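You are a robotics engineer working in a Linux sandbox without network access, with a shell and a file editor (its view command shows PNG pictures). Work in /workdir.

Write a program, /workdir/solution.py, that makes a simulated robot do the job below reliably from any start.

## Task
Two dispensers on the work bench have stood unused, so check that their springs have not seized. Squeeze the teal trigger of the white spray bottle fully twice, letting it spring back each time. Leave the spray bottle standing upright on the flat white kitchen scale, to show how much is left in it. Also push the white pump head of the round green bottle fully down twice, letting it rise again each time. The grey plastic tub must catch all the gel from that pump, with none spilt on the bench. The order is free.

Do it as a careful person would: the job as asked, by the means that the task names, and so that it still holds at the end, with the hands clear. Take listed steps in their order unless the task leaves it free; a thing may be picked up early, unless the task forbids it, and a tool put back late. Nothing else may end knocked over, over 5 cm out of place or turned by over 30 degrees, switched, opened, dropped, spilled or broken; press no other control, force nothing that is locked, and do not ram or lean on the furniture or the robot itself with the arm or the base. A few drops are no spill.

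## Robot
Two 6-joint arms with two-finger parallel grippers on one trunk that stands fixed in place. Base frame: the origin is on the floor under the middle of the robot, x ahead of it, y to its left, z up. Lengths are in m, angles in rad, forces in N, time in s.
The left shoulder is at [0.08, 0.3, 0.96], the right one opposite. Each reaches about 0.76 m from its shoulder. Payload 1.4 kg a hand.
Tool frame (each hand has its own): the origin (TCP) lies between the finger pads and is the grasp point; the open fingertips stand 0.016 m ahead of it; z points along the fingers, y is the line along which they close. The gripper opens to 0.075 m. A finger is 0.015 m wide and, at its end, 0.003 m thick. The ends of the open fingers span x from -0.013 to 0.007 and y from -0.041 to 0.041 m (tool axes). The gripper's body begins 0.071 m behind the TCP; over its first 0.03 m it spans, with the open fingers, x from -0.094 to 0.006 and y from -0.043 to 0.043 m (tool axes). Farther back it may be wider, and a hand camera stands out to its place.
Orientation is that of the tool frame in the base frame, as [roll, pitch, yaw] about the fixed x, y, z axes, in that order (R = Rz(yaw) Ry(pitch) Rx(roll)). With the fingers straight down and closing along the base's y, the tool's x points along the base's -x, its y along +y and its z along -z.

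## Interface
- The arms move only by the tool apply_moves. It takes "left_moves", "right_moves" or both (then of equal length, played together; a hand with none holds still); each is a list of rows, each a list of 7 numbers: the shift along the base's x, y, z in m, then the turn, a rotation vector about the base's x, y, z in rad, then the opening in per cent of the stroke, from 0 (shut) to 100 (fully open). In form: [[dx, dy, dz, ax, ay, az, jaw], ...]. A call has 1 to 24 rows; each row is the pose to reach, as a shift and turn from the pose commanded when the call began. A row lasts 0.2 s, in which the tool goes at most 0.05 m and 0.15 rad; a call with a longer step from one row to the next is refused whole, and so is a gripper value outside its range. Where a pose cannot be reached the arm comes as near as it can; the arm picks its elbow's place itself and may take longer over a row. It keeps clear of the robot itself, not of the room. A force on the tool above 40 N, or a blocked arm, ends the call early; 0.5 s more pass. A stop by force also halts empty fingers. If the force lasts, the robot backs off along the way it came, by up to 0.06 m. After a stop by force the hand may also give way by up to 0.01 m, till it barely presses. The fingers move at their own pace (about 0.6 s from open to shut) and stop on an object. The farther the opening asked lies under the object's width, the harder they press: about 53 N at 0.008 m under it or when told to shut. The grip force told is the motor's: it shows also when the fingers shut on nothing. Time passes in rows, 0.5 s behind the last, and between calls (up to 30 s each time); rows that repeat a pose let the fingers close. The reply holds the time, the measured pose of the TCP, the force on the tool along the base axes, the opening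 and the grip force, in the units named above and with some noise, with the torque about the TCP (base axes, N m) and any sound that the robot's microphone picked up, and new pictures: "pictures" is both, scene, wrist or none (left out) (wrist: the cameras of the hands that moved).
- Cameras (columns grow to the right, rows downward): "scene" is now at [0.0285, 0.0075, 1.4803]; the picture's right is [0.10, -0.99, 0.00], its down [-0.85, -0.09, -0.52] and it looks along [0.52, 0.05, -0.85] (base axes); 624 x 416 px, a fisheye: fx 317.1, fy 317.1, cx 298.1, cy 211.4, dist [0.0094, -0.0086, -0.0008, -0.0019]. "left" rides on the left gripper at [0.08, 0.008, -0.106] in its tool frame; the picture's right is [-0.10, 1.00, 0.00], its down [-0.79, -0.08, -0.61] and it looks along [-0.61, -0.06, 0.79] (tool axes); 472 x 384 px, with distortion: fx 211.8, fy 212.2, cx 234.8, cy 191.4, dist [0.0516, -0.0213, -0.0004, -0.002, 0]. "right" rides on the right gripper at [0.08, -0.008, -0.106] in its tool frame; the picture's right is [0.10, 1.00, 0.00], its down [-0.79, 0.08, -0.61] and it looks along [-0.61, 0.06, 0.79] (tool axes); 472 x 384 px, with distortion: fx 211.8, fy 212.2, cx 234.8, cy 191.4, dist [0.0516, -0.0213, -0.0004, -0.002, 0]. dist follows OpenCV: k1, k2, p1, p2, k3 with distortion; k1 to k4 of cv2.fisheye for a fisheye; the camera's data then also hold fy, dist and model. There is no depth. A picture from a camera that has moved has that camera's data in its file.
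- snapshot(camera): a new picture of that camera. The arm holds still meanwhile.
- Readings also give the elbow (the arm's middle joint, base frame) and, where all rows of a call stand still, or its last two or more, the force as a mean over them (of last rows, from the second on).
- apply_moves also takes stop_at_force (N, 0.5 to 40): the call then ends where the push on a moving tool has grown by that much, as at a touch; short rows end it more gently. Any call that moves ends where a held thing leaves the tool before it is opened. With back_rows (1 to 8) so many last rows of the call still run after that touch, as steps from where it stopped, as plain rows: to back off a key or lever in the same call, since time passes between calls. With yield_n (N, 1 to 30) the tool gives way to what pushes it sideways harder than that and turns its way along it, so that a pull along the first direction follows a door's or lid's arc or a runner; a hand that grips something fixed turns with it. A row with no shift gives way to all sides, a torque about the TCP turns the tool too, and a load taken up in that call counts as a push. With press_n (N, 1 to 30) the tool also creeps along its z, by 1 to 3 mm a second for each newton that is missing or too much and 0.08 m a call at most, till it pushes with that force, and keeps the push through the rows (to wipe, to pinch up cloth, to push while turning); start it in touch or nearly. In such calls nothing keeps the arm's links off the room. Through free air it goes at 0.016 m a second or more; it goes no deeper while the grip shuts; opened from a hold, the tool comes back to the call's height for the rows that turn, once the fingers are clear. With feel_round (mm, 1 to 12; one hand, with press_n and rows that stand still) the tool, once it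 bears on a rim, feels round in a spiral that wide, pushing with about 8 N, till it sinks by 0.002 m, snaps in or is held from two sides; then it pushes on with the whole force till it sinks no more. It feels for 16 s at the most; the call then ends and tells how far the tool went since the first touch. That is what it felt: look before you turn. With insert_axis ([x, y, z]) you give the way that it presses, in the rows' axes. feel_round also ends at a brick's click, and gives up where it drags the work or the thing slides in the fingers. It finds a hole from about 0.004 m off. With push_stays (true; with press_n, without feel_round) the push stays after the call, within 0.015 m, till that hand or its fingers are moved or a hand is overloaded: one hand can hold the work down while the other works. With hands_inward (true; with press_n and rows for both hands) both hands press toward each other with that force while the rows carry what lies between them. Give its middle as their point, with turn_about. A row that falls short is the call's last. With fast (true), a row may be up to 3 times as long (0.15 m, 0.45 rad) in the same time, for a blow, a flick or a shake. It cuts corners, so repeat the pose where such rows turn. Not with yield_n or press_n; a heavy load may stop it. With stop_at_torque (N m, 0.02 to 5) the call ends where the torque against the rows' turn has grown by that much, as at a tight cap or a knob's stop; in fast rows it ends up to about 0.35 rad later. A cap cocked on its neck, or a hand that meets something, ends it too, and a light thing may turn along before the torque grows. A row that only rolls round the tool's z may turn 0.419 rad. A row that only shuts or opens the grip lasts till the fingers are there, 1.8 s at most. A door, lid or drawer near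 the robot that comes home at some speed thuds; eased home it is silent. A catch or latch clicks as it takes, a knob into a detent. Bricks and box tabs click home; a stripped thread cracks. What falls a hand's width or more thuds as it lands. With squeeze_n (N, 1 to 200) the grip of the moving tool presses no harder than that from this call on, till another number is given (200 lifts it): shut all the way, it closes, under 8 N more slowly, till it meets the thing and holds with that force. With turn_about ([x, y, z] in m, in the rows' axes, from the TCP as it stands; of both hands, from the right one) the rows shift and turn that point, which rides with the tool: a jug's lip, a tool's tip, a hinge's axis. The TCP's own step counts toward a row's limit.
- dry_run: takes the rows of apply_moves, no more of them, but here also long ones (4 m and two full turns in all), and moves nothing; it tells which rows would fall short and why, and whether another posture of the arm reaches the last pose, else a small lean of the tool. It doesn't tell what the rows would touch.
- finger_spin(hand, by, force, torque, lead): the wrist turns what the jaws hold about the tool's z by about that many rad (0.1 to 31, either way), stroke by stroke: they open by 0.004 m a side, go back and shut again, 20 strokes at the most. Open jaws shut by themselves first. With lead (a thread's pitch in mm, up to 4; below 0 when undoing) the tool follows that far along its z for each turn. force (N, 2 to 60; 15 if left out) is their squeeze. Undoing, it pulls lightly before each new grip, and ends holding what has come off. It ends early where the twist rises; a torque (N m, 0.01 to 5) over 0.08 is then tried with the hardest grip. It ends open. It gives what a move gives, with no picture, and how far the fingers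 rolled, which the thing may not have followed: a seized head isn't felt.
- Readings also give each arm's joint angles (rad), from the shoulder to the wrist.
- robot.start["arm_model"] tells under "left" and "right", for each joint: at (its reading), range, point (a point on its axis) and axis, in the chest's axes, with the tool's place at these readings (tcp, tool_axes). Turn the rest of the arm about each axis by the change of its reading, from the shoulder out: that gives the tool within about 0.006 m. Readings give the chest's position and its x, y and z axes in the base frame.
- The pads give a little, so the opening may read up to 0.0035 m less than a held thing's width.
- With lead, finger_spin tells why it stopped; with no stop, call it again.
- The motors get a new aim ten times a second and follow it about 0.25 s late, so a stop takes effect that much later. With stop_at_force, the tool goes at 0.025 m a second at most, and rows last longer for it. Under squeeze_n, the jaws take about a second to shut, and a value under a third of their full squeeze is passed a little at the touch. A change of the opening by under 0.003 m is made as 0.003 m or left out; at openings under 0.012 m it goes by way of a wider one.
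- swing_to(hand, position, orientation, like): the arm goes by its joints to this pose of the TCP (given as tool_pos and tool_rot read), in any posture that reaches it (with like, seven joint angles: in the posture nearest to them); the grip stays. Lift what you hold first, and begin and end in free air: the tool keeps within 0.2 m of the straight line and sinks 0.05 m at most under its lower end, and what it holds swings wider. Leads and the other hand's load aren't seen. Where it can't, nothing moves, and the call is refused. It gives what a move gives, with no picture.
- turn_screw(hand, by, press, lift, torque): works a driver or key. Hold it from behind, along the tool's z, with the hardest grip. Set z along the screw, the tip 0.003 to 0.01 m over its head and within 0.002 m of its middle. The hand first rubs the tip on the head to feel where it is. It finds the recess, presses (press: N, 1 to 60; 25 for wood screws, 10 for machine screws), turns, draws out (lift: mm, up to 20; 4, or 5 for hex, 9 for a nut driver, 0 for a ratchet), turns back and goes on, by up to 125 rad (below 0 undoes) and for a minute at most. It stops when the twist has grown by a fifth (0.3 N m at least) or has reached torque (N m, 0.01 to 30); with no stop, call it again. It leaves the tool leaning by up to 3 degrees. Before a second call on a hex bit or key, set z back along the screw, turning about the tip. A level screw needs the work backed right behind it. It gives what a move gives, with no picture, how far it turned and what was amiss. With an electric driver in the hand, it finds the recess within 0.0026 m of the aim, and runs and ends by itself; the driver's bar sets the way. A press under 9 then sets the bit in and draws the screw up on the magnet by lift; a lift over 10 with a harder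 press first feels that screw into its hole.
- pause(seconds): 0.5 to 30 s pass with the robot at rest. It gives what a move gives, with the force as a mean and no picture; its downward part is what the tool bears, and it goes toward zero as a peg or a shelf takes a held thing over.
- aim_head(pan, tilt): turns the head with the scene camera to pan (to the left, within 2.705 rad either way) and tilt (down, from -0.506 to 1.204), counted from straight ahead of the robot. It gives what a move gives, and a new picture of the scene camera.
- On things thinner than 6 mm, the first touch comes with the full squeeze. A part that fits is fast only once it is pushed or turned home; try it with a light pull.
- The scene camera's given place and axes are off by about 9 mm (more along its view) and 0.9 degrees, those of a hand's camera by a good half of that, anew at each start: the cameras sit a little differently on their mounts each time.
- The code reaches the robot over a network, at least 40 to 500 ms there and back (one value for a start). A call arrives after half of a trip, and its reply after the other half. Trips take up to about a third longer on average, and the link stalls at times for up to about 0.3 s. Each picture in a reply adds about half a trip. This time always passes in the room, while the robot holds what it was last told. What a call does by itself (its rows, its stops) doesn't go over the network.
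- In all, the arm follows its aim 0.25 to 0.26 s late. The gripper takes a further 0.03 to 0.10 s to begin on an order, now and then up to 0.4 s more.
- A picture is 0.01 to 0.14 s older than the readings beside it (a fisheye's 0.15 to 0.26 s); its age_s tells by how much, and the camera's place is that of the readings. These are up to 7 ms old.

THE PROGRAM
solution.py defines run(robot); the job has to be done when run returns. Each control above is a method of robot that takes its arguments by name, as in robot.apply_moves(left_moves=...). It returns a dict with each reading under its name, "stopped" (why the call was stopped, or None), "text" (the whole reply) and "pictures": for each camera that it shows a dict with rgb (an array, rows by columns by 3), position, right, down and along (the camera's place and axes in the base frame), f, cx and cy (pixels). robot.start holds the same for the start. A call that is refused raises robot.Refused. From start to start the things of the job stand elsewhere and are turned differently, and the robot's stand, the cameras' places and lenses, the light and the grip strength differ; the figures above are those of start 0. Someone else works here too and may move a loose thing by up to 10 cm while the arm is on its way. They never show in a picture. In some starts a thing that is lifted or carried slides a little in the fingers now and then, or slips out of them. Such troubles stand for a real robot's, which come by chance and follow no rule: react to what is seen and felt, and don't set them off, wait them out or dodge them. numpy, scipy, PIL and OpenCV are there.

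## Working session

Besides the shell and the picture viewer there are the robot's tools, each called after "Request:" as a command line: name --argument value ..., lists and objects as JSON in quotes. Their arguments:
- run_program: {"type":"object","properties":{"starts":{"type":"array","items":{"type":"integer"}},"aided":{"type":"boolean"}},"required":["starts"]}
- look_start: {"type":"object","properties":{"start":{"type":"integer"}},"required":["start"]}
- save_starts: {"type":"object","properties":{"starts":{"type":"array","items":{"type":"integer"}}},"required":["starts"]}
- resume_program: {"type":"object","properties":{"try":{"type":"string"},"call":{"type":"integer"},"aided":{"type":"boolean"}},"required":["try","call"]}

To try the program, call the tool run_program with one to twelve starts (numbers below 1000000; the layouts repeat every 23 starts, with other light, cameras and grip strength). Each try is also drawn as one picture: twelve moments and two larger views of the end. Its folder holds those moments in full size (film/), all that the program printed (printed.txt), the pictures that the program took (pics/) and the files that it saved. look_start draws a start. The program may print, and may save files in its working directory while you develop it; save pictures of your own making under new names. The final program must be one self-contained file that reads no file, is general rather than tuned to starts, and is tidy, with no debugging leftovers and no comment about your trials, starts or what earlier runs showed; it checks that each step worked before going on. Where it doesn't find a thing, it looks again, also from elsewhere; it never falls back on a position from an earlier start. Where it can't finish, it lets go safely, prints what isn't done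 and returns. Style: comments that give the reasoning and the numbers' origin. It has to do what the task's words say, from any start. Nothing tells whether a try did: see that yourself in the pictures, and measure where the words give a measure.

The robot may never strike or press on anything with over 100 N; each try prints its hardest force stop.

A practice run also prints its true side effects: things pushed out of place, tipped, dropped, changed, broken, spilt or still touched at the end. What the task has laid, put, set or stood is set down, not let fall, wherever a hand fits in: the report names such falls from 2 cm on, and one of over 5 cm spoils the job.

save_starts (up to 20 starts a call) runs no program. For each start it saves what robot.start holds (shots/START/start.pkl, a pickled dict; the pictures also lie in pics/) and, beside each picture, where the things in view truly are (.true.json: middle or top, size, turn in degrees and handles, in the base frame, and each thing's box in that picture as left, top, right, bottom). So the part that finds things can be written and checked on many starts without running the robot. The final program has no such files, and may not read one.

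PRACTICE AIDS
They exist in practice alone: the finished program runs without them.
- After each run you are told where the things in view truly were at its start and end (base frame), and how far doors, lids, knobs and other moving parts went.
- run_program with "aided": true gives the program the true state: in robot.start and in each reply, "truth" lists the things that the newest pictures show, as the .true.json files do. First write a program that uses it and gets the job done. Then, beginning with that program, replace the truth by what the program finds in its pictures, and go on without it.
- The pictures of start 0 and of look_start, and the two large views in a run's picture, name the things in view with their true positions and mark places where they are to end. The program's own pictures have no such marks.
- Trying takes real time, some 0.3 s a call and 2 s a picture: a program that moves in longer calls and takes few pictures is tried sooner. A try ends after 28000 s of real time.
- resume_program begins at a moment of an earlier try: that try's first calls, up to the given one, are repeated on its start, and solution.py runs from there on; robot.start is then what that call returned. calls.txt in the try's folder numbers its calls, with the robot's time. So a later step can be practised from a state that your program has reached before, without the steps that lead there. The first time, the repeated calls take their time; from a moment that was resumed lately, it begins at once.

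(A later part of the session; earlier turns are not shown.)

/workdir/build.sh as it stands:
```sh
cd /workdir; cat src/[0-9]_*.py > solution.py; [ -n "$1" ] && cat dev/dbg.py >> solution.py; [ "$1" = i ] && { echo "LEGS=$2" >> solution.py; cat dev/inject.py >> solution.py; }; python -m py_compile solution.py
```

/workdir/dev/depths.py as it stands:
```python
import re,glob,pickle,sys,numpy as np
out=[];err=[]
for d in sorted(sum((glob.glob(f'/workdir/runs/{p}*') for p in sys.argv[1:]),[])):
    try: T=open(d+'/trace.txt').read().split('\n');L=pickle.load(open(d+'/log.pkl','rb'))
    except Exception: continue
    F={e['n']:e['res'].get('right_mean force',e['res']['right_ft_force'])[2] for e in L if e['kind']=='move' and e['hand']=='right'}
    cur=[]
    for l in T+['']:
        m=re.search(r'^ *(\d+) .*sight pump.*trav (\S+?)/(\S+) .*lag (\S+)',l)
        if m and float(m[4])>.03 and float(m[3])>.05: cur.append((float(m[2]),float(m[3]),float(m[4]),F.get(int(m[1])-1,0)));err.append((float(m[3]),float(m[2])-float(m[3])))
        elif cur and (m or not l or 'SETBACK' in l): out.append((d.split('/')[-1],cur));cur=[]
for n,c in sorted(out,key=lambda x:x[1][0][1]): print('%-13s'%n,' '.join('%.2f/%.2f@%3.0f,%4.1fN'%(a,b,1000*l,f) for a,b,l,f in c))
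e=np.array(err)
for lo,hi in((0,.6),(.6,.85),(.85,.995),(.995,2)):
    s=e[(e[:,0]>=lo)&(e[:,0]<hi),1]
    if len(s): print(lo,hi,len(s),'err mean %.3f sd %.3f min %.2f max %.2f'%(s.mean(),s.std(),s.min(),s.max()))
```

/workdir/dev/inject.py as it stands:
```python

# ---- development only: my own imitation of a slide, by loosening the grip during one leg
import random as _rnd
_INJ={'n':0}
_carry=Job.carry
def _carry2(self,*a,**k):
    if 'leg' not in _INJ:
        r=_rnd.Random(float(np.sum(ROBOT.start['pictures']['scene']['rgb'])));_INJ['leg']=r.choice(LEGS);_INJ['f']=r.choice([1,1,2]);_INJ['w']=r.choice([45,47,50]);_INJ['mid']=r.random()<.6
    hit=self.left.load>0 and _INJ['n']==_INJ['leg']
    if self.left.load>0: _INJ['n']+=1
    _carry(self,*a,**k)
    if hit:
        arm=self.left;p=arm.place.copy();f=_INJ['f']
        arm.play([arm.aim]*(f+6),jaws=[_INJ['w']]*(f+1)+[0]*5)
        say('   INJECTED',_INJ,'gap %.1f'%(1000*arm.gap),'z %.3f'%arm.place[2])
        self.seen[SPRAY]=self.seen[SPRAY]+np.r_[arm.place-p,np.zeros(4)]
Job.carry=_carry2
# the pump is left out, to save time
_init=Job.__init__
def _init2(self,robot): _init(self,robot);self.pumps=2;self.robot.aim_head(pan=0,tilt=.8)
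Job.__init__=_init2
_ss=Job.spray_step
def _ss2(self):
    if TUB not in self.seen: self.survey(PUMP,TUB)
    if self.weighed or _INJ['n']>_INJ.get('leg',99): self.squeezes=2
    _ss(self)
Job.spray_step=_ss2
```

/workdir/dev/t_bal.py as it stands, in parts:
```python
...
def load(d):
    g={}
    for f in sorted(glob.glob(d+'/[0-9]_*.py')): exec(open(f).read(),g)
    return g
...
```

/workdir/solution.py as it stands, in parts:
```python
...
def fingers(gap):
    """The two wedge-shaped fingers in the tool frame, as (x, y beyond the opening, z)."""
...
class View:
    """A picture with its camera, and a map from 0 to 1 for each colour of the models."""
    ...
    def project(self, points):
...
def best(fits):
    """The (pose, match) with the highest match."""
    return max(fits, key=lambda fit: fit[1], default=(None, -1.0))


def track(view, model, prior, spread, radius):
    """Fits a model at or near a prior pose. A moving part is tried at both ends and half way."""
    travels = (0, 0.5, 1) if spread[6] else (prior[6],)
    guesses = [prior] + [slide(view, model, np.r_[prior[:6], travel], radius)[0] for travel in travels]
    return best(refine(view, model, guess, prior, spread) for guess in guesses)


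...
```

Request:
run_program --starts '[486,492,231,484,494,485]' --aided true

```text
start 486: the program ran to its end; ended at 71 s after 33 calls; force stops 0; side effects: none; picture: runs/058_start486/film.png
truly, at the start (base frame, m): spray bottle trigger middle [0.506, 0.109, 1.085], turned to -0.0 degrees (shut 0.0, open 20.0); spray bottle middle [0.47, 0.119, 0.995], turned 163.0 degrees; kitchen scale pan top [0.548, 0.26, 0.878], turned -90.0 degrees; stain gel pump middle [0.592, -0.15, 1.038], slid to -0.0 (shut 0.0, open 0.013); kitchen scale tare button middle [0.444, 0.205, 0.879], slid to -0.0 (shut 0.0, open 0.002); kitchen scale middle [0.53, 0.26, 0.869], turned -90.0 degrees; drip tub middle [0.57, -0.2, 0.91], turned 90.0 degrees; sponge middle [0.7, 0.32, 0.876]; stain gel pump bottle middle [0.57, -0.15, 0.934], turned 90.0 degrees; soap end middle [0.73, 0.13, 0.867], turned 60.0 degrees; face cloth middle [0.53, 0.679, 0.863], its own corners [[0.621, 0.572, 0.863], [0.638, 0.768, 0.863], [0.442, 0.783, 0.863], [0.422, 0.59, 0.864]], 100% lying open; enamel bowl middle [0.82, 0.23, 0.888], turned 90.0 degrees; docket pad middle [0.72, -0.42, 0.864], turned -90.0 degrees; soap end middle [0.76, 0.06, 0.863], turned 110.0 degrees; dosing cup middle [0.82, 0.4, 0.898], turned -90.0 degrees
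truly, at the end (base frame, m): spray bottle trigger middle [0.506, 0.109, 1.085], turned to -0.0 degrees (shut 0.0, open 20.0); spray bottle middle [0.47, 0.119, 0.995], turned 163.0 degrees; kitchen scale pan top [0.548, 0.26, 0.878], turned -90.0 degrees; stain gel pump middle [0.592, -0.15, 1.038], slid to -0.0 (shut 0.0, open 0.013); kitchen scale tare button middle [0.444, 0.205, 0.879], slid to -0.0 (shut 0.0, open 0.002); kitchen scale middle [0.53, 0.26, 0.869], turned -90.0 degrees; stain gel pump bottle middle [0.57, -0.15, 0.934], turned 90.0 degrees; drip tub middle [0.57, -0.2, 0.91], turned 90.0 degrees; sponge middle [0.7, 0.32, 0.876]
truly, parts that move: spray bottle trigger turns from 0 (shut) to 20 (open) degrees: -0 at the start, -0 to -0 on the way, -0 at the end; stain gel pump slides from 0 (shut) to 13 (open) mm: -0 at the start, -0 to -0 on the way, -0 at the end; kitchen scale tare button slides from 0 (shut) to 2 (open) mm: -0 at the start, -0 to -0 on the way, -0 at the end; bobble remover switch turns from 0 (shut) to 50 (open) degrees: -0 at the start, -0 to -0 on the way, -0 at the end
setback: the right hand does not see the pump bottle where it was
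setback: the right hand does not see the pump bottle where it was
setback: the right hand does not see the pump bottle where it was
strokes []

start 492: the program ran to its end; ended at 75 s after 51 calls; force stops 0; side effects: none; picture: runs/058_start492/film.png
truly, at the start (base frame, m): spray bottle trigger middle [0.649, 0.017, 1.085], turned to -0.0 degrees (shut 0.0, open 20.0); spray bottle middle [0.622, 0.042, 0.995], turned 137.0 degrees; kitchen scale pan top [0.598, 0.21, 0.878], turned -90.0 degrees; stain gel pump middle [0.642, -0.2, 1.038], slid to -0.0 (shut 0.0, open 0.013); kitchen scale tare button middle [0.494, 0.155, 0.879], slid to -0.0 (shut 0.0, open 0.002); kitchen scale middle [0.58, 0.21, 0.869], turned -90.0 degrees; drip tub middle [0.62, -0.25, 0.91], turned 90.0 degrees; stain gel pump bottle middle [0.62, -0.2, 0.934], turned 90.0 degrees; sponge middle [0.75, 0.27, 0.876]; face cloth middle [0.58, 0.629, 0.863], its own corners [[0.671, 0.522, 0.863], [0.688, 0.718, 0.863], [0.492, 0.733, 0.863], [0.472, 0.54, 0.864]], 100% lying open
truly, at the end (base frame, m): spray bottle trigger middle [0.649, 0.017, 1.085], turned to -0.0 degrees (shut 0.0, open 20.0); spray bottle middle [0.622, 0.042, 0.995], turned 137.0 degrees; kitchen scale pan top [0.598, 0.21, 0.878], turned -90.0 degrees; stain gel pump middle [0.642, -0.2, 1.038], slid to -0.0 (shut 0.0, open 0.013); kitchen scale tare button middle [0.494, 0.155, 0.879], slid to -0.0 (shut 0.0, open 0.002); stain gel pump bottle middle [0.62, -0.2, 0.934], turned 90.0 degrees; drip tub middle [0.62, -0.25, 0.91], turned 90.0 degrees; kitchen scale middle [0.58, 0.21, 0.869], turned -90.0 degrees
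truly, parts that move: spray bottle trigger turns from 0 (shut) to 20 (open) degrees: -0 at the start, -0 to -0 on the way, -0 at the end; stain gel pump slides from 0 (shut) to 13 (open) mm: -0 at the start, -0 to 13 on the way, -0 at the end; kitchen scale tare button slides from 0 (shut) to 2 (open) mm: -0 at the start, -0 to -0 on the way, -0 at the end; bobble remover switch turns from 0 (shut) to 50 (open) degrees: -0 at the start, -0 to -0 on the way, -0 at the end
strokes [0.98 0.98]

start 231: the program ran to its end; ended at 76 s after 64 calls; force stops 0; side effects: none; picture: runs/058_start231/film.png
truly, at the start (base frame, m): spray bottle middle [0.511, 0.033, 0.995], turned 171.0 degrees; kitchen scale pan top [0.598, 0.26, 0.878], turned -90.0 degrees; stain gel pump middle [0.642, -0.15, 1.038], slid to -0.0 (shut 0.0, open 0.013); kitchen scale middle [0.58, 0.26, 0.869], turned -90.0 degrees; drip tub middle [0.62, -0.2, 0.91], turned 90.0 degrees; stain gel pump bottle middle [0.62, -0.15, 0.934], turned 90.0 degrees; sponge middle [0.75, 0.32, 0.876]; soap end middle [0.78, 0.13, 0.867], turned 60.0 degrees; face cloth middle [0.58, 0.679, 0.863], its own corners [[0.671, 0.572, 0.863], [0.688, 0.768, 0.863], [0.492, 0.783, 0.863], [0.472, 0.59, 0.864]], 100% lying open
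truly, at the end (base frame, m): spray bottle trigger middle [0.548, 0.027, 1.085], turned to -0.0 degrees (shut 0.0, open 20.0); spray bottle middle [0.511, 0.033, 0.995], turned 171.0 degrees; kitchen scale pan top [0.598, 0.26, 0.878], turned -90.0 degrees; stain gel pump middle [0.64, -0.151, 1.038], slid to -0.0 (shut 0.0, open 0.013); kitchen scale tare button middle [0.494, 0.205, 0.879], slid to -0.0 (shut 0.0, open 0.002); kitchen scale middle [0.58, 0.26, 0.869], turned -90.0 degrees; stain gel pump bottle middle [0.618, -0.151, 0.934], turned 89.0 degrees; drip tub middle [0.62, -0.2, 0.91], turned 90.0 degrees
truly, parts that move: stain gel pump slides from 0 (shut) to 13 (open) mm: -0 at the start, -0 to 12.8 on the way, -0 at the end; spray bottle trigger turns from 0 (shut) to 20 (open) degrees: -0 at the start, -0 to -0 on the way, -0 at the end; kitchen scale tare button slides from 0 (shut) to 2 (open) mm: -0 at the start, -0 to -0 on the way, -0 at the end; bobble remover switch turns from 0 (shut) to 50 (open) degrees: -0 at the start, -0 to -0 on the way, -0 at the end
setback: the right arm was stopped: stopped in row 1 (right hand): the arm was blocked (hand on something outside); the commanded pose is now the measured one
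strokes [0.96 0.96]

start 484: the program ran to its end; ended at 77 s after 57 calls; force stops 0; side effects: none; picture: runs/058_start484/film.png
truly, at the start (base frame, m): spray bottle middle [0.511, 0.033, 0.995], turned 171.0 degrees; kitchen scale pan top [0.598, 0.26, 0.878], turned -90.0 degrees; stain gel pump middle [0.642, -0.15, 1.038], slid to -0.0 (shut 0.0, open 0.013); kitchen scale middle [0.58, 0.26, 0.869], turned -90.0 degrees; drip tub middle [0.62, -0.2, 0.91], turned 90.0 degrees; stain gel pump bottle middle [0.62, -0.15, 0.934], turned 90.0 degrees; sponge middle [0.75, 0.32, 0.876]; face cloth middle [0.58, 0.679, 0.863], its own corners [[0.671, 0.572, 0.863], [0.688, 0.768, 0.863], [0.492, 0.783, 0.863], [0.472, 0.59, 0.864]], 100% lying open; soap end middle [0.78, 0.13, 0.867], turned 60.0 degrees
truly, at the end (base frame, m): spray bottle trigger middle [0.548, 0.027, 1.085], turned to -0.0 degrees (shut 0.0, open 20.0); spray bottle middle [0.511, 0.033, 0.995], turned 171.0 degrees; kitchen scale pan top [0.598, 0.26, 0.878], turned -90.0 degrees; stain gel pump middle [0.641, -0.15, 1.038], slid to -0.0 (shut 0.0, open 0.013); kitchen scale middle [0.58, 0.26, 0.869], turned -90.0 degrees; drip tub middle [0.62, -0.2, 0.91], turned 90.0 degrees; stain gel pump bottle middle [0.62, -0.15, 0.934], turned 90.0 degrees
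truly, parts that move: stain gel pump slides from 0 (shut) to 13 (open) mm: -0 at the start, -0 to 12.9 on the way, -0 at the end; spray bottle trigger turns from 0 (shut) to 20 (open) degrees: -0 at the start, -0 to -0 on the way, -0 at the end; bobble remover switch turns from 0 (shut) to 50 (open) degrees: -0 at the start, -0 to -0 on the way, -0 at the end
strokes [1.06 1.05]

start 494: the program ran to its end; ended at 73 s after 49 calls; force stops 0; side effects: none; picture: runs/058_start494/film.png
truly, at the start (base frame, m): spray bottle trigger middle [0.485, 0.066, 1.085], turned to -0.0 degrees (shut 0.0, open 20.0); spray bottle middle [0.483, 0.103, 0.995], turned 92.0 degrees; kitchen scale pan top [0.598, 0.26, 0.878], turned -90.0 degrees; stain gel pump middle [0.642, -0.15, 1.038], slid to -0.0 (shut 0.0, open 0.013); kitchen scale middle [0.58, 0.26, 0.869], turned -90.0 degrees; drip tub middle [0.62, -0.2, 0.91], turned 90.0 degrees; stain gel pump bottle middle [0.62, -0.15, 0.934], turned 90.0 degrees; sponge middle [0.75, 0.32, 0.876]; face cloth middle [0.58, 0.679, 0.863], its own corners [[0.671, 0.572, 0.863], [0.688, 0.768, 0.863], [0.492, 0.783, 0.863], [0.472, 0.59, 0.864]], 100% lying open
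truly, at the end (base frame, m): spray bottle trigger middle [0.485, 0.066, 1.085], turned to -0.0 degrees (shut 0.0, open 20.0); spray bottle middle [0.483, 0.103, 0.995], turned 92.0 degrees; kitchen scale pan top [0.598, 0.26, 0.878], turned -90.0 degrees; stain gel pump middle [0.642, -0.15, 1.038], slid to -0.0 (shut 0.0, open 0.013); kitchen scale tare button middle [0.494, 0.205, 0.879], slid to -0.0 (shut 0.0, open 0.002); kitchen scale middle [0.58, 0.26, 0.869], turned -90.0 degrees; stain gel pump bottle middle [0.62, -0.15, 0.934], turned 90.0 degrees; drip tub middle [0.62, -0.2, 0.91], turned 90.0 degrees
truly, parts that move: spray bottle trigger turns from 0 (shut) to 20 (open) degrees: -0 at the start, -0 to -0 on the way, -0 at the end; stain gel pump slides from 0 (shut) to 13 (open) mm: -0 at the start, -0 to 13 on the way, -0 at the end; kitchen scale tare button slides from 0 (shut) to 2 (open) mm: -0 at the start, -0 to -0 on the way, -0 at the end; bobble remover switch turns from 0 (shut) to 50 (open) degrees: -0 at the start, -0 to -0 on the way, -0 at the end
strokes [0.99 0.99]

start 485: the program ran to its end; ended at 65 s after 41 calls; force stops 0; side effects: none; picture: runs/058_start485/film.png
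truly, at the start (base frame, m): spray bottle trigger middle [0.6, 0.067, 1.085], turned to -0.0 degrees (shut 0.0, open 20.0); spray bottle middle [0.582, 0.099, 0.995], turned 119.0 degrees; kitchen scale pan top [0.498, 0.26, 0.878], turned -90.0 degrees; stain gel pump middle [0.542, -0.15, 1.038], slid to -0.0 (shut 0.0, open 0.013); kitchen scale tare button middle [0.394, 0.205, 0.879], slid to -0.0 (shut 0.0, open 0.002); drip tub middle [0.52, -0.2, 0.91], turned 90.0 degrees; kitchen scale middle [0.48, 0.26, 0.869], turned -90.0 degrees; stain gel pump bottle middle [0.52, -0.15, 0.934], turned 90.0 degrees; sponge middle [0.65, 0.32, 0.876]; rubber stamp middle [0.67, -0.56, 0.899], turned -90.0 degrees; face cloth middle [0.48, 0.679, 0.863], its own corners [[0.571, 0.572, 0.863], [0.588, 0.768, 0.863], [0.392, 0.783, 0.863], [0.372, 0.59, 0.864]], 100% lying open; button blank middle [0.795, -0.436, 0.868], turned 90.0 degrees; button blank middle [0.79, -0.47, 0.868], turned 90.0 degrees; knitted wool mat middle [0.828, -0.228, 0.863], its own corners [[0.919, -0.325, 0.863], [0.911, -0.128, 0.863], [0.742, -0.133, 0.863], [0.75, -0.33, 0.863]], 100% lying open; button blank dish middle [0.81, -0.44, 0.867], turned -90.0 degrees
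truly, at the end (base frame, m): spray bottle trigger middle [0.6, 0.067, 1.085], turned to -0.0 degrees (shut 0.0, open 20.0); spray bottle middle [0.582, 0.099, 0.995], turned 119.0 degrees; kitchen scale pan top [0.498, 0.26, 0.878], turned -90.0 degrees; stain gel pump middle [0.542, -0.15, 1.038], slid to -0.0 (shut 0.0, open 0.013); kitchen scale tare button middle [0.394, 0.205, 0.879], slid to -0.0 (shut 0.0, open 0.002); kitchen scale middle [0.48, 0.26, 0.869], turned -90.0 degrees; stain gel pump bottle middle [0.52, -0.15, 0.934], turned 90.0 degrees; drip tub middle [0.52, -0.2, 0.91], turned 90.0 degrees; sponge middle [0.65, 0.32, 0.876]; docket pad middle [0.67, -0.42, 0.864], turned -90.0 degrees; face cloth middle [0.48, 0.679, 0.863], its own corners [[0.571, 0.572, 0.863], [0.588, 0.768, 0.863], [0.392, 0.783, 0.863], [0.372, 0.59, 0.864]], 100% lying open
truly, parts that move: spray bottle trigger turns from 0 (shut) to 20 (open) degrees: -0 at the start, -0 to -0 on the way, -0 at the end; stain gel pump slides from 0 (shut) to 13 (open) mm: -0 at the start, -0 to 13 on the way, -0 at the end; kitchen scale tare button slides from 0 (shut) to 2 (open) mm: -0 at the start, -0 to -0 on the way, -0 at the end; bobble remover switch turns from 0 (shut) to 50 (open) degrees: -0 at the start, -0 to -0 on the way, -0 at the end
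strokes [0.99 0.99]
```

```bash
cd /workdir && sh build.sh; r=$(ls runs | tail -1 | cut -c1-3); python dev/depths.py $r | cut -c1-200; grep "LAGQ\|SETBACK" runs/${r}_*/trace.txt | cut -c1-170; grep -v "^ *0 " runs/${r}_start486/trace.txt | cut -c1-200 | head -20
```

```text
058_start484  0.30/0.29@ 48, 9.2N 0.78/0.79@104,23.0N 0.88/0.89@116,25.2N 0.95/0.97@119,25.9N 1.05/0.99@123,26.9N
058_start231  0.31/0.30@ 46, 9.8N 0.81/0.82@105,22.3N 0.85/0.86@115,25.1N 0.89/0.91@118,25.8N 0.93/0.95@121,26.4N 0.96/0.98@125,26.9N
058_start484  0.34/0.33@ 49, 9.6N 0.78/0.79@106,22.6N 0.90/0.92@118,25.2N 0.97/0.98@121,26.3N 1.06/0.99@125,26.9N
058_start492  0.34/0.36@ 55,10.9N 0.85/0.88@109,22.7N 0.96/1.00@126,26.1N 0.98/1.00@128,27.0N
058_start492  0.41/0.42@ 60,12.2N 0.85/0.86@111,23.1N 0.98/1.00@127,26.8N 0.98/1.00@129,26.7N
058_start485  0.42/0.43@ 44,11.4N 0.99/1.00@ 96,27.1N 0.98/1.00@101,28.1N
058_start485  0.43/0.45@ 48,12.4N 0.98/1.00@100,27.9N 0.99/1.00@105,29.6N
058_start494  0.53/0.53@ 58,10.3N 0.99/1.00@113,21.0N 0.98/1.00@117,22.2N
058_start494  0.64/0.65@ 68,12.6N 0.99/1.00@110,20.8N 0.98/1.00@115,21.8N
058_start231  0.91/0.92@ 93,25.4N 0.90/0.92@ 93,25.6N 0.95/0.94@ 96,26.1N 0.96/0.98@ 99,27.3N
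0 0.6 8 err mean -0.004 sd 0.012 min -0.02 max 0.01
0.6 0.85 4 err mean -0.010 sd 0.000 min -0.01 max -0.01
0.85 0.995 16 err mean -0.005 sd 0.028 min -0.03 max 0.07
0.995 2 12 err mean -0.018 sd 0.008 min -0.04 max -0.01
runs/058_start231/trace.txt: 37  45.7    LAGQ after retreat 0.014 [ 0.001 -0.001  0.014]
runs/058_start231/trace.txt: 57  65.2    LAGQ after retreat 0.040 [-0.004 -0.001  0.04 ]
runs/058_start484/trace.txt: 33  46.8    LAGQ after retreat 0.014 [-0.002  0.002  0.014]
runs/058_start484/trace.txt: 48  64.1    LAGQ after retreat 0.014 [-0.002  0.     0.014]
runs/058_start485/trace.txt: 23  39.6    LAGQ after retreat 0.012 [-0.001  0.001  0.011]
runs/058_start485/trace.txt: 34  53.0    LAGQ after retreat 0.009 [ 0.    -0.001  0.009]
runs/058_start486/trace.txt: 12  26.0 SETBACK in sight the right hand does not see the pump bottle where it was [0.4  0.41]
runs/058_start486/trace.txt: 21  44.2 SETBACK in sight the right hand does not see the pump bottle where it was [0.39 0.4 ]
runs/058_start486/trace.txt: 29  61.4 SETBACK in sight the right hand does not see the pump bottle where it was [0.37 0.37]
runs/058_start492/trace.txt: 26  42.7    LAGQ after retreat 0.013 [-0.002  0.003  0.013]
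runs/058_start492/trace.txt: 45  64.5    LAGQ after retreat 0.014 [-0.003  0.001  0.014]
runs/058_start494/trace.txt: 27  42.6    LAGQ after retreat 0.014 [-0.001 -0.001  0.014]
runs/058_start494/trace.txt: 41  59.5    LAGQ after retreat 0.014 [-0.002 -0.001  0.014]
  3   2.5 mount left [-10.9   2.2   6.7] [1.]
  7  10.0 mount right [6.5 2.2 2.1] [0.98]
 10  16.4 scene [-0.88 -0.83] 
            pump  true [ 0.57  -0.15   1.004] yaw 0 tilt 0 | off [42 -7  3 -3 -1  2] trav 0.00/-0.00 
            tub true [ 0.57 -0.2   0.96] yaw 0 tilt 0 | off [ 28  -1  19 -17  -1 -11] trav 0.00/0.00
 12  26.0 SETBACK in sight the right hand does not see the pump bottle where it was [0.4  0.41]
 18  36.9 scene [0.89 0.85] 
            pump  true [ 0.57  -0.15   1.004] yaw 0 tilt 0 | off [40 -7  5 -6 -2  7] trav 0.00/-0.00 
            tub true [ 0.57 -0.2   0.96] yaw 0 tilt 0 | off [ 27  -1  20 -16   1 -13] trav 0.00/0.00
 21  44.2 SETBACK in sight the right hand does not see the pump bottle where it was [0.39 0.4 ]
 26  54.2 scene [0.89 0.84] 
            pump  true [ 0.57  -0.15   1.004] yaw 0 tilt 0 | off [39 -6  6 -6 -2  9] trav 0.00/-0.00 
            tub true [ 0.57 -0.2   0.96] yaw 0 tilt 0 | off [ 27  -1  20 -16   0 -13] trav 0.00/0.00
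 29  61.4 SETBACK in sight the right hand does not see the pump bottle where it was [0.37 0.37]
```

```bash
cd /workdir && cat src/2_vision.py; sed -n 14,200p runs/058_start231/trace.txt | grep -v "true \[ 0.62 -0.2\|pump  true" | sed 's/true \[[^]]*\] yaw . tilt . | //' | cut -c1-170
```

```text
# ---------------------------------------------------------------- finding the things in pictures

def balanced(rgb):
    """A picture without its camera's colour cast, which can turn white to beige.

    What is brightest in blue is white here: walls, ceiling, paper, the bottle. Wood is not.
    """
    pixels = rgb[rgb.max(2) < 250] + 1  # overexposed ones have lost their colour
    white = pixels[pixels[:, 2] >= np.percentile(pixels[:, 2], 90)]
    cast = np.median(white / white.mean(1, keepdims=True), axis=0)
    return np.minimum(rgb / cast, 255 / cast.max())  # overexposed ones stay white


class View:
    """A picture with its camera, and a map from 0 to 1 for each colour of the models."""

    def __init__(self, picture):
        self.rgb = balanced(picture["rgb"].astype(np.float32))
        self.eye = np.array(picture["position"], float)
        self.axes = Rotation.from_matrix(np.array([picture[k] for k in ("right", "down", "along")]).T).as_matrix()
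        self.lens = np.array([[picture["f"], 0, picture["cx"]], [0, picture["fy"], picture["cy"]], [0, 0, 1]])
        self.dist = np.array(picture["dist"], float)
        self.fisheye = picture["model"] == "fisheye"
        if self.fisheye:  # the scene always holds something white, which sets the exposure right
            self.rgb *= 235 / np.percentile(self.rgb.max(2), 98)
        self.screens = []  # solids that may hide the thing looked for
        # Ratios of the channels hold under changing light; soft limits allow for tinted shade.
        r, g, b = cv2.split(cv2.GaussianBlur(self.rgb, (0, 0), 0.7))
        top, low = np.maximum(np.maximum(r, g), b), np.minimum(np.minimum(r, g), b)
        plain = 1 - ramp((top - low) / (top + 10), 0.14, 0.28)
        self.maps = {
            "teal": ramp((np.minimum(g, b) - r - 0.5 * np.abs(g - b)) / (top + 15), 0.08, 0.30),
            "green": ramp((g - np.maximum(r, b)) / (g + 15), 0.05, 0.18),
            "white": plain * (ramp(top, 90, 190) if self.fisheye else ramp(top, 30, 150)),  # hands shade it
            "grey": plain * ramp(top, 40, 70),
            "black": 1 - ramp(top, 50, 130)}

    def project(self, points):
        x, y, z = np.moveaxis((points - self.eye) @ self.axes, -1, 0)
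        k = self.dist
        if self.fisheye:
            off = np.hypot(x, y) + 1e-12
            angle = np.arctan2(off, z)
            gain = angle * np.polyval([k[3], k[2], k[1], k[0], 1], angle ** 2) / off
            u, v = x * gain, y * gain
        else:
            x, y = x / np.maximum(z, 1e-3), y / np.maximum(z, 1e-3)
            square = np.minimum(x * x + y * y, 3)  # beyond the picture the polynomial folds back
            gain = np.polyval([k[4], k[1], k[0], 1], square)
            u = x * gain + 2 * k[2] * x * y + k[3] * (square + 2 * x * x)
            v = y * gain + 2 * k[3] * x * y + k[2] * (square + 2 * y * y)
        return np.stack([u, v], -1) * self.lens.diagonal()[:2] + self.lens[:2, 2]

    def rays(self, pixels):
        undistort = cv2.fisheye.undistortPoints if self.fisheye else cv2.undistortPoints
        flat = undistort(np.array(pixels, float).reshape(-1, 1, 2), self.lens, self.dist).reshape(-1, 2)
        return np.c_[flat, np.ones(len(flat))] @ self.axes.T

    def first_hit(self, solids, pixels):
        """For each pixel the index of the nearest solid, or -1."""
        rays = self.rays(pixels)
        depth = np.array([part.entry((self.eye - origin) @ axes, rays @ axes) for part, axes, origin in solids])
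        return np.where(np.isfinite(depth.min(0)), depth.argmin(0), -1)


def sample(image, pixels):
    pixels = pixels.astype(np.float32)
    return cv2.remap(image, pixels[..., 0], pixels[..., 1], cv2.INTER_LINEAR, borderMode=cv2.BORDER_REPLICATE)


class Outline:
    """Points about 3 px apart where a model in a pose would show a change of colour."""

    def __init__(self, view, model, pose):
        solids = model.solids(pose)
        rims = [(index, *self.rim(view, *solid)) for index, solid in enumerate(solids)
                if ((solid[0].corners @ solid[1].T + solid[2] - view.eye) @ view.axes[:, 2]).min() > 0.01]
        self.count = 0
        if not rims:
            return
        owner = np.concatenate([np.full(len(rim[1]), rim[0]) for rim in rims])
        points, pixels, normals = (np.concatenate([rim[k] for rim in rims]) for k in (1, 2, 3))
        everything = solids + view.screens
        colours = np.array([part.colour for part, _, _ in everything] + ["background"])
        probes = np.vstack([pixels + distance * normals for distance in (-0.7, 0.7, 2.5)])
        inner, outer, beyond = view.first_hit(everything, probes).reshape(3, -1)
        keep = (inner == owner) & (colours[outer] != colours[owner]) & (colours[beyond] != colours[owner])
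        keep &= (beyond < len(solids)) & ((pixels > 4) & (pixels < np.array(view.rgb.shape[1::-1]) - 5)).all(1)
        self.points, self.pixels, self.normals = points[keep], pixels[keep], normals[keep]
        self.colour = colours[owner[keep]]
        self.moving = np.array([part.moves for part in model.parts])[owner[keep]]
        self.weight = np.where(self.colour == "teal", 3.0, 1.0)  # teal stands out against any background
        self.count = len(self.points)

    @staticmethod
    def rim(view, part, axes, origin):
        """Points on one part's silhouette, their pixels and their outward normals."""
        seen = (part.corners @ axes.T + origin - view.eye) @ view.axes
        order = cv2.convexHull((seen[:, :2] / seen[:, 2:]).astype(np.float32), returnPoints=False).ravel()
        ring = part.corners[np.r_[order, order[0]]]
        length = np.r_[0, np.cumsum(np.linalg.norm(np.diff(view.project(ring @ axes.T + origin), axis=0), axis=1))]
        at = np.linspace(0, length[-1], int(np.clip(length[-1] / 3, 4, 120)), endpoint=False) + 1
        here, ahead = (np.stack([np.interp(s % length[-1], length, c) for c in ring.T], 1) for s in (at, at + 0.1))
        pixels = view.project(here @ axes.T + origin)
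        along = view.project(ahead @ axes.T + origin) - pixels
        return here, pixels, along[:, ::-1] * [1, -1] / (np.linalg.norm(along, axis=1, keepdims=True) + 1e-12)

    def colour_at(self, view, offsets):
        places = self.pixels[:, None] + offsets
        values = np.zeros(places.shape[:2], np.float32)
        for colour in set(self.colour):
            rows = self.colour == colour
            values[rows] = sample(view.maps[colour], places[rows])
        return values

    def contrast(self, view, shifts):
        """For each shift, how much more of each part's colour lies inside the outline than outside."""
        step = (2 if view.fisheye else 3) * self.normals[:, None]
        return self.weight @ (self.colour_at(view, shifts - step) - self.colour_at(view, shifts + step)) / self.weight.sum()

    def edges(self, view, reach):
        """Distance along each normal to the likeliest edge within reach (px), and the trust in it."""
        steps = np.arange(-reach - 2, reach + 2.1, 0.5)
        across = steps[None, :, None] * self.normals[:, None]
        along = (self.normals[:, ::-1] * [1, -1])[:, None]
        profile = sum(sample(view.rgb, self.pixels[:, None] + across + side * along) for side in (-1, 0, 1)) / 3
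        slope = 2 * np.linalg.norm(gaussian_filter1d(profile, 1.3, axis=1, order=1), axis=2)
        own = self.colour_at(view, across)
        # An edge counts most where the part's colour ends; white on white still counts a little.
        gate = 0.15 * own[:, :-8] + np.clip(own[:, :-8] - own[:, 8:], 0, 1)
        before, slope, after, steps = slope[:, 3:-5], slope[:, 4:-4], slope[:, 5:-3], steps[4:-4]
        merit = np.sqrt(slope * gate) * ((slope >= before) & (slope > after))
        peak = np.arange(self.count), (merit * np.exp(-0.5 * (steps / reach) ** 2)).argmax(1)
        bend = np.maximum(2 * slope[peak] - before[peak] - after[peak], 1e-6)
        offset = steps[peak[1]] + 0.25 * np.clip((after[peak] - before[peak]) / bend, -1, 1)
        return offset, ramp(merit[peak], 0.4, 3.0)


def refine(view, model, pose, prior, spread):
    """Robust least squares of the outline to the edges, held near the prior by its spread (0: fixed).

    Returns the pose and the match: the share of the outline that lies on a clear edge.
    """
    pose, spread = np.array(pose, float), np.array(spread, float)
    free = np.flatnonzero(spread)
    for reach in (5, 4, 3, 2, 2) if view.fisheye else (12, 10, 8, 6, 4, 3, 2, 2):
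        line = Outline(view, model, pose)
        if line.count < 30:
            return pose, 0.0
        offset, trust = line.edges(view, reach)
        nudged = (model.locate(pose + 1e-3 * spread * (np.arange(7) == k), line.points, line.moving) for k in free)
        rate = np.stack([((view.project(points) - line.pixels) * line.normals).sum(1) / 1e-3 for points in nudged], 1)
        pull, step = (prior - pose)[free] / spread[free], np.zeros(len(free))
        for width in (1.0, 0.6, 0.35, 0.25):
            # Neighbouring points err together, so each counts for a third.
            weight = 0.3 * line.weight * trust / (1 + ((offset - rate @ step) / (width * reach)) ** 2) ** 2
            step = np.linalg.solve(rate.T @ (weight[:, None] * rate) + np.eye(len(free)), rate.T @ (weight * offset) + pull)
        pose[free] += step * spread[free]
    on_edge = np.minimum(2 * trust, 1) * (np.abs(offset - rate @ step) < 1)
    # Under the hand, shade and glints hide much of the teal, so there it counts like the rest.
    return pose, np.average(on_edge, weights=line.weight if view.fisheye else None)


def slide(view, model, pose, radius):
    """Moves a pose across the picture, by up to radius px, to its best contrast. Returns both."""
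    line = Outline(view, model, pose)
    if line.count < 30:
        return pose, -1.0
    steps = np.arange(-radius, radius + 1, 2)
    shifts = np.stack(np.meshgrid(steps, steps), -1).reshape(1, -1, 2)
    contrast = line.contrast(view, shifts)
    ray = view.rays(view.project(pose[:3]) + shifts[0, contrast.argmax()])[0]
    return np.r_[view.eye + ray * np.linalg.norm(pose[:3] - view.eye) / np.linalg.norm(ray), pose[3:]], contrast.max()


def best(fits):
    """The (pose, match) with the highest match."""
    return max(fits, key=lambda fit: fit[1], default=(None, -1.0))


def track(view, model, prior, spread, radius):
    """Fits a model at or near a prior pose. A moving part is tried at both ends and half way."""
    travels = (0, 0.5, 1) if spread[6] else (prior[6],)
    guesses = [prior] + [slide(view, model, np.r_[prior[:6], travel], radius)[0] for travel in travels]
    return best(refine(view, model, guess, prior, spread) for guess in guesses)


def search(view, model, base, colour, size, likely):
    """Looks over the whole bench for a model that stands at the height `base`, in a pose that is `likely`.

    The spots that hold most of its telling colour over about `size` are tried in every turn.
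    """
    height, cell = base + model.height, 0.005
    x, y = np.meshgrid(np.arange(0.28, 0.90, cell), np.arange(-0.65, 0.65, cell))
    seen = view.project(np.stack([x, y, np.full_like(x, height)], -1))
    inside = ((seen > 0) & (seen < view.rgb.shape[1::-1])).all(-1)
    plan = cv2.GaussianBlur(sample(view.maps[colour], seen) * inside, (0, 0), size / 3 / cell)
    guesses, radius = [], int(max(24, 170 * size))  # a spot may lie half a size off, at about 340 px a metre
    for _ in range(4):
        spot = np.unravel_index(plan.argmax(), plan.shape)
        plan[np.hypot(x - x[spot], y - y[spot]) < max(size / 2, 0.04)] = 0
        for yaw in np.radians(np.arange(0, 360, 15)):
            pose, _ = slide(view, model, np.array([x[spot], y[spot], height, yaw, 0, 0, 0]), radius)
            pose[:3] = view.eye + (pose[:3] - view.eye) * (height - view.eye[2]) / (pose[2] - view.eye[2])
            guesses.append(slide(view, model, pose, 4))
    guesses.sort(key=lambda guess: -guess[1])

    def fitted(pose):  # in two passes, as one pulls in only a few pixels
        # The camera's own error (9 mm, 0.9 degrees) shows as a wrong height and lean.
        prior, spread = np.r_[pose[:2], height, pose[3:]], [0.03, 0.03, 0.012, 0.3, 0.02, 0.02, 0]
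        return refine(view, model, refine(view, model, pose, prior, spread)[0], prior, spread)

    fits = (fitted(pose) for pose, _ in guesses[:30])
    return best(islice((fit for fit in fits if likely(fit[0])), 6))


 23  30.2    over tub 0.037
 25  33.1   sight pump  [0.8 0.8] off [ -23    6   16  -51   -3 -147] trav 0.31/0.30 tcp [ -7.2  -4.9 186.1] gap 0.0  lag 0.046
 27  35.5   sight pump  [0.76 0.78] off [ -23    5    6  -50    2 -140] trav 0.81/0.82 tcp [ -6.6  -4.6 179.5] gap 0.0  lag 0.105
 29  37.2   sight pump  [0.73 0.78] off [ -24    5    4  -45    3 -140] trav 0.85/0.86 tcp [ -6.5  -4.5 178.8] gap 0.0  lag 0.115
 31  39.1   sight pump  [0.73 0.78] off [ -23    5    4  -53    3 -140] trav 0.89/0.91 tcp [ -6.5  -4.6 183. ] gap 7.6  lag 0.118
 33  41.1   sight pump  [0.73 0.8 ] off [ -23    5    4  -51    7 -137] trav 0.93/0.95 tcp [ -6.8  -4.4 186.1] gap 14.9  lag 0.121
 35  43.1   sight pump  [0.79 0.82] off [ -22    5    4  -50    6 -136] trav 0.96/0.98 tcp [ -7.3  -4.5 190.4] gap 24.4  lag 0.125
 36  44.6   forget right
 37  45.7    LAGQ after retreat 0.014 [ 0.001 -0.001  0.014]
 40  47.7   sight pump  [0.86 0.86] off [ -22    3   27  -51   -6 -153] trav 0.01/-0.00 tcp [ -2.1  -3.3 201.2] gap 0.0  lag 0.035
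 43  49.8   sight pump  [0.9 0.9] off [ -21    2   27  -63   -4 -151] trav 0.01/-0.00 tcp [ -5.9  -3.4 210.2] gap 0.0  lag 0.037
 45  51.1   sight pump  [0.89 0.89] off [ -21    2   27  -61   -2 -151] trav 0.01/-0.00 tcp [ -5.1  -3.9 215.9] gap 0.0  lag 0.030
 46  51.1 scene [0.87 0.93] 
 46  51.1    over tub 0.037
 48  54.0   sight pump  [0.79 0.79] off [ -22    3   15  -60   -2 -152] trav 0.30/0.31 tcp [ -4.   -5.2 186.2] gap 0.0  lag 0.024
 50  56.5   sight pump  [0.86 0.86] off [ -20    2    2  -57    2 -144] trav 0.91/0.92 tcp [ -4.1  -5.  178. ] gap 0.0  lag 0.093
 52  58.2   sight pump  [0.9  0.88] off [ -20    2    2  -56    2 -144] trav 0.90/0.92 tcp [ -4.1  -4.9 178. ] gap 0.0  lag 0.093
 54  60.1   sight pump  [0.84 0.85] off [ -20    2    1  -80   -2 -153] trav 0.95/0.94 tcp [ -4.5  -5.6 182.3] gap 7.3  lag 0.096
 56  62.0   sight pump  [0.72 0.81] off [ -20    2    0  -71   11 -166] trav 0.96/0.98 tcp [ -3.9  -4.4 186.1] gap 15.8  lag 0.099
 57  65.2    LAGQ after retreat 0.040 [-0.004 -0.001  0.04 ]
 57  65.2   forget right
 60  67.1   sight pump  [0.89 0.88] true [ 0.618 -0.151  1.004] yaw -1 tilt 0 | off [ -20    3   26  -51   -2 -152] trav 0.00/-0.00 tcp [ -4.7  -4.3 217.4] gap 0.0  lag 0
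 60  67.1 == pump returned
 64  75.6   forget right
```

```bash
cd /workdir && cat src/1_models.py | sed -n 1,116p; cat dev/t_low.py | head -50
```

```text
# ---------------------------------------------------------------- shapes of the things

class Part:
    """A convex solid of one colour, given by points in mm."""

    def __init__(self, colour, points, moves=False):
        hull = ConvexHull(np.array(points, float) / 1000)
        self.colour, self.moves = colour, moves
        self.corners = hull.points[hull.vertices]
        self.planes = np.unique(hull.equations.round(7), axis=0)

    def entry(self, eye, rays):
        """How far along each ray it enters the solid; infinite where it misses."""
        slope = rays @ self.planes[:, :3].T
        slope[np.abs(slope) < 1e-9] = 1e-9
        cut = -(self.planes[:, :3] @ eye + self.planes[:, 3]) / slope
        enter = np.where(slope < 0, cut, 0).max(1)
        leave = np.where(slope > 0, cut, np.inf).min(1)
        return np.where(enter < leave, enter, np.inf)


def rings(*sections, power=2.0, at=(0, 0), count=20):
    """Level ovals (height, half length[, half width]); a power over 2 makes them boxier."""
    angle = np.arange(count) * 2 * np.pi / count
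    x, y = (np.sign(v) * np.abs(v) ** (2 / power) for v in (np.cos(angle), np.sin(angle)))
    return [(at[0] + s[1] * u, at[1] + s[-1] * v, s[0]) for s in sections for u, v in zip(x, y)]


def slab(half_width, *profile):
    """A side profile of (x, z) corners, drawn out to both sides."""
    return [(x, side * half_width, z) for x, z in profile for side in (-1, 1)]


def plates(radius, *sections):
    """Level rectangles (height, half length, half width) with rounded corners."""
    return [(i * (a - radius + radius * np.cos(t)), j * (b - radius + radius * np.sin(t)), height)
            for height, a, b in sections for i in (-1, 1) for j in (-1, 1) for t in np.linspace(0, np.pi / 2, 5)]


class Model:
    """Parts that make a thing. Its pose is [x, y, z of the anchor, yaw, lean about x, about y, travel].

    The anchor lies on the upright axis, `height` above the foot. `joint` gives the moving parts' turn
    and shift for a travel, from 0 at rest to 1 at the stop.
    """

    def __init__(self, name, parts, height=0.0, joint=None):
        self.name, self.parts, self.height, self.joint = name, parts, height, joint

    def frame(self, pose):
        """Axes of the thing and the place of its foot."""
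        axes = turn([pose[4], pose[5], 0]) @ turn_z(pose[3])
        return axes, pose[:3] - self.height * axes[:, 2]

    def frames(self, pose):
        axes, foot = self.frame(pose)
        twist, shift = self.joint(pose[6]) if self.joint else (np.eye(3), np.zeros(3))
        return (axes, foot), (axes @ twist, foot + axes @ shift)

    def solids(self, pose):
        frames = self.frames(pose)
        return [(part, *frames[part.moves]) for part in self.parts]

    def locate(self, pose, points, moving):
        fixed, moved = (points @ axes.T + origin for axes, origin in self.frames(pose))
        return np.where(moving[:, None], moved, fixed)


def trigger_swing(travel):
    """The trigger swings 20 degrees about a pin in the head."""
    twist, pin = turn_y(np.radians(20) * travel), np.array([0.032, 0, 0.248])
    return twist, pin - twist @ pin


def pump_stroke(travel):
    """The pump head sinks by 13 mm."""
    return np.eye(3), -0.013 * travel * UP


def fingers(gap):
    """The two wedge-shaped fingers in the tool frame, as (x, y beyond the opening, z)."""
    tip = [(6.3, 0.5, 15.5), (6.3, 3.4, 15.5), (-4, 0.5, 15.5), (-10.3, 0.5, 10)]
    kink = [(7, 0.5, -12), (7, 7.5, -12), (-26.8, 0.5, -12)]
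    root = [(7, 0.5, -52), (7, 24.2, -52), (-58, 0.5, -52)]
    return Model("fingers", [Part("black", [(x, side * (500 * gap + y), z) for x, y, z in points])
                             for side in (-1, 1) for points in (tip + kink, kink + root)])


# The sizes were measured from the things' outlines. x runs toward the nozzle or spout, and on the
# scale away from its display.
PALM = Part("palm", slab(75, (7, -60), (7, -110), (-90, -110), (-90, -60)))
SPRAY = Model("spray bottle", [
    Part("white", rings((0, 46.6, 24.5), (8, 53, 28), (86, 54.2, 28.8), (106.4, 53.1, 28.8), power=2.3)),
    Part("white", rings((106.4, 53.1, 28.8), (125, 43.3, 24.5), (145, 33.3, 19.8), power=2.3)),  # shoulder
    Part("white", rings((145, 33.3, 19.8), power=2.3) + rings((165, 22.5, 20.2), (183, 13.4, 14.5))),
    Part("white", rings((183, 13.6), (209.5, 13.6))),  # neck
    Part("teal", rings((209.5, 15.5), (228, 15.5))),  # collar
    Part("teal", rings((228, 10), (240, 10))),
    Part("white", slab(11.5, (-39.5, 231.8), (-33.7, 226.8), (-14.5, 240), (-14.5, 269), (-19, 269), (-30.7, 262))),
    Part("white", slab(11.5, (-14.5, 240), (9.2, 240), (43.5, 250.8), (43.5, 270.3), (-14.5, 269))),
    Part("teal", slab(7.3, (43.5, 253.5), (56.8, 253.5), (56.8, 267.1), (43.5, 267.1))),  # nozzle
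    Part("teal", slab(6.4, (33.5, 243), (39.9, 243), (45.7, 221), (40.6, 221)), moves=True),  # trigger
    Part("teal", slab(6.4, (40.6, 221), (45.7, 221), (43, 203), (38.8, 203)), moves=True),
], height=0.215, joint=trigger_swing)
PUMP = Model("pump bottle", [
    Part("green", rings((0, 44), (4, 47), (104.8, 47), (111, 43.8), (129.4, 15.9), count=28)),
    Part("green", rings((129.4, 15.9), (141, 15.9))),  # collar
    Part("white", rings((141, 5.2), (168.7, 5.2), count=12), moves=True),  # stem
    Part("white", rings((168.7, 16.7), (181.3, 16.7), (185, 11.6)), moves=True),  # head
    Part("white", slab(2.5, (16.7, 173.2), (16.7, 178.2), (115.5, 173.4), (115.5, 178.4)), moves=True),  # spout
    Part("white", rings((163, 2), (176, 2), at=(113, 0), count=8), moves=True),
], height=0.140, joint=pump_stroke)
SCALE = Model("scale", [Part("white", plates(16, (14, 109, 84.5), (18, 109, 84.5)))], height=0.018)
TUB = Model("tub", [Part("grey", plates(28, (0, 149, 169), (100, 153, 174)))], height=0.100)


from c_body import *
items=[it for p in sys.argv[1:] for it in items016(p) if it['e'].get('pose') is not None and it['e']['gap']>.04]
for it in items: it['m']=max(f[2] for f in it['e']['fits'])
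items.sort(key=lambda it:it['m']);ims=[];seen={}
for it in items:
    e=it['e']
    if seen.get(e['run'],0)>=1: continue
    seen[e['run']]=seen.get(e['run'],0)+1
    v=it['view'];l=Outline(v,SPRAY,e['pose']);off,tr=l.edges(v,2);ok=np.minimum(2*tr,1)*(abs(off)<1)
    print(e['run'],e['n'],'%.2f'%it['m'],'teal %d %.2f'%((l.colour=='teal').sum(),ok[l.colour=='teal'].mean()),'white %d %.2f'%((l.colour=='white').sum(),ok[l.colour=='white'].mean()))
    ims.append(draw(v,SPRAY,e['pose'],520))
    if len(ims)==6: break
mont(ims,3,'../m.png')
ims=[];seen={};ims2=[]
for it in items:
    e=it['e']
    if e['run'] in seen: continue
    seen[e['run']]=1;v=it['view'];c=v.project(e['pose'][:3]).round().astype(int)
    sl=np.s_[c[1]-40:c[1]+40,c[0]-40:c[0]+40];l=Outline(v,SPRAY,e['pose'])
    im=cv2.resize(v.rgb[sl].astype(np.uint8),None,fx=5,fy=5,interpolation=cv2.INTER_NEAREST)
    off,tr=l.edges(v,2)
    for p,col,o,t in zip(l.pixels,l.colour,off,tr):
        q=((p-(c-40)+.5)*5).astype(int);cv2.circle(im,tuple(map(int,q)),2,(0,255,0) if abs(o)<1 and t>.3 else (255,0,0) if t<=.3 else (255,255,0),-1)
    ims.append(im[::-1,::-1]);ims2.append(cv2.resize(np.dstack([v.maps['teal'][sl]*255]*3).astype(np.uint8),None,fx=5,fy=5,interpolation=cv2.INTER_NEAREST)[::-1,::-1])
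    if len(ims)==4: break
mont(ims+ims2,4,'../m.png')
```

```bash
cd /workdir && nproc && cat > dev/t_first.py <<'E'
# offline: does the hand's first look find the thing when the prior is centimetres off?
import pickle,glob,sys,numpy as np,importlib.util,time,os
os.environ['OMP_NUM_THREADS']='1'
from multiprocessing import Pool
sp=importlib.util.spec_from_file_location('s','/workdir/solution.py');S=importlib.util.module_from_spec(sp);sp.loader.exec_module(S)
np.set_printoptions(suppress=True,linewidth=200,precision=3)
def firsts(pats):
    for f in sorted(sum((glob.glob(f'/workdir/runs/{p}*/log.pkl') for p in pats),[])):
        L=pickle.load(open(f,'rb'));prev=None;last_head=-1
        pics=[e for e in L if e['kind']=='pic']
        for a,e,b in zip([None]+pics,pics,pics[1:]+[None]):
            if e['cam']!='scene' and e['fits'] and e['fits'][0][0] in('pump bottle','spray bottle') and a['cam']=='scene' and a['n']<e['n']-1 and a['fits'] and any(x[0] in('tub','scale') for x in a['fits']) :
                mv=[m for m in L if m['kind']=='move' and a['n']<m['n']<e['n']]
                if sum(len(m['rows']) for m in mv)<12: continue
                yield dict(run=f.split('/')[-2],e=e,res=mv[-1]['res'])
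def view_of(it):
    e=it['e'];v=S.View(e['pic']);v.eye=e['fits'][0][3];h=e['cam']
    p=e.get('p',np.array(it['res'][h+'_tool_pos']));R=e['R'] if 'R' in e else S.Rotation.from_euler('xyz',it['res'][h+'_tool_rot']).as_matrix()
    v.screens=[(part,R,p) for part in S.fingers(it['res'][h+'_finger_gap']).parts+[S.PALM]]
    return v
WIDE=[.02,.02,.02,.1,.06,.06,0]
def finish(v,m,fit):
    fr=S.track(v,m,fit[0],WIDE,24)
    return fr if fr[1]>fit[1]+.08 else fit
def old(v,m,prior): return finish(v,m,S.track(v,m,prior,WIDE,56))
def star(v,m,prior,d=.035,r=56):
    st=d*np.eye(7)[:3]
    return finish(v,m,S.best(S.track(v,m,prior+s,WIDE,r) for s in(0*prior,*st,*-st)))
def model(it): return S.PUMP if it['e']['fits'][0][0].startswith('pump') else S.SPRAY
def real(it):
    v,m=view_of(it),model(it);pr=it['e']['fits'][0][5];t=time.time();o=old(v,m,pr);t1=time.time();n=star(v,m,pr);t2=time.time()
    return it['run'],it['e']['n'],m.name[:5],o[1],n[1],(o[0]-pr)[:3]*1000,(n[0]-pr)[:3]*1000,v.project(n[0][:3]),t1-t,t2-t1
if __name__=='__main__':
    its=list(firsts(sys.argv[1:]));print(len(its))
    with Pool(os.cpu_count()) as P: R=P.map(real,its)
    for r in sorted(R,key=lambda r:(r[2],-np.linalg.norm(r[6]))):
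        if np.linalg.norm(r[6])>28 or r[4]<.6 or np.linalg.norm(r[5]-r[6])>4: print('%-13s %3d %s old %.2f new %.2f'%r[:5],r[5].round(),r[6].round(),'px',r[7].round(),'t %.2f %.2f'%r[8:])
    for k in('pump ','spray'):
        d=np.array([r[6] for r in R if r[2]==k]);print(k,len(d),'mean',d.mean(0),'sd',d.std(0),'px',np.array([r[7] for r in R if r[2]==k]).mean(0))
E
timeout 560 python dev/t_first.py 04 05
```

```text
2
92
058_start486   12 pump  old 0.40 new 0.90 [-9. 28. -8.] [-43.  14.   1.] px [55. 51.] t 0.25 1.31
058_start486   29 pump  old 0.37 new 0.91 [-9. 22. -8.] [-40.  14.  -2.] px [48. 56.] t 0.20 1.23
048_start231   12 pump  old 0.79 new 0.78 [-22.   3.  35.] [-22.   3.  35.] px [114. 110.] t 0.21 1.02
058_start486   21 pump  old 0.39 new 0.92 [-14.  12.  -3.] [-40.  11.  -1.] px [50. 62.] t 0.27 1.24
052_start231   44 pump  old 0.84 new 0.84 [-18.   2.  29.] [-18.   2.  29.] px [103. 114.] t 0.27 1.24
052_start481   15 pump  old 0.84 new 0.85 [-16. -25.  -3.] [-17. -25.  -2.] px [ 44. 144.] t 0.25 1.25
050_start481   34 pump  old 0.83 new 0.84 [-16. -25.  -3.] [-16. -25.  -3.] px [ 38. 145.] t 0.25 1.14
045_start250   13 pump  old 0.93 new 0.93 [ 22.   7. -19.] [ 22.   7. -19.] px [ 79. 150.] t 0.23 0.98
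050_start481   14 pump  old 0.85 new 0.86 [-16. -25.  -3.] [-16. -25.  -3.] px [ 41. 145.] t 0.34 1.19
040_start1     14 pump  old 0.92 new 0.92 [-10. -17.  21.] [-10. -17.  21.] px [ 75. 150.] t 0.45 1.41
052_start471   14 pump  old 0.87 new 0.88 [-26.  11.  -5.] [-26.  11.  -5.] px [63. 98.] t 0.26 1.03
048_start471   12 pump  old 0.89 new 0.90 [-26.  11.  -4.] [-26.  11.  -5.] px [66. 97.] t 0.20 1.11
052_start231   13 pump  old 0.91 new 0.91 [-22.   3.  17.] [-22.   3.  17.] px [ 88. 108.] t 0.25 1.32
053_start471   13 pump  old 0.88 new 0.89 [-26.  11.  -4.] [-26.  11.  -5.] px [ 71. 101.] t 0.24 1.10
041_start45    51 spray old 0.81 new 0.85 [-26. -11.  18.] [-27. -10.  17.] px [208. 165.] t 0.46 2.17
041_start106   46 spray old 0.83 new 0.86 [-10.  -1.  -9.] [-9. -5. -8.] px [224. 136.] t 0.40 2.11
pump  60 mean [-8.776 -1.283  0.044] sd [15.326  9.756 11.699] px [ 69.373 125.91 ]
spray 32 mean [-0.559 -0.725 -5.29 ] sd [10.308  7.222 10.544] px [238.395 131.745]
```

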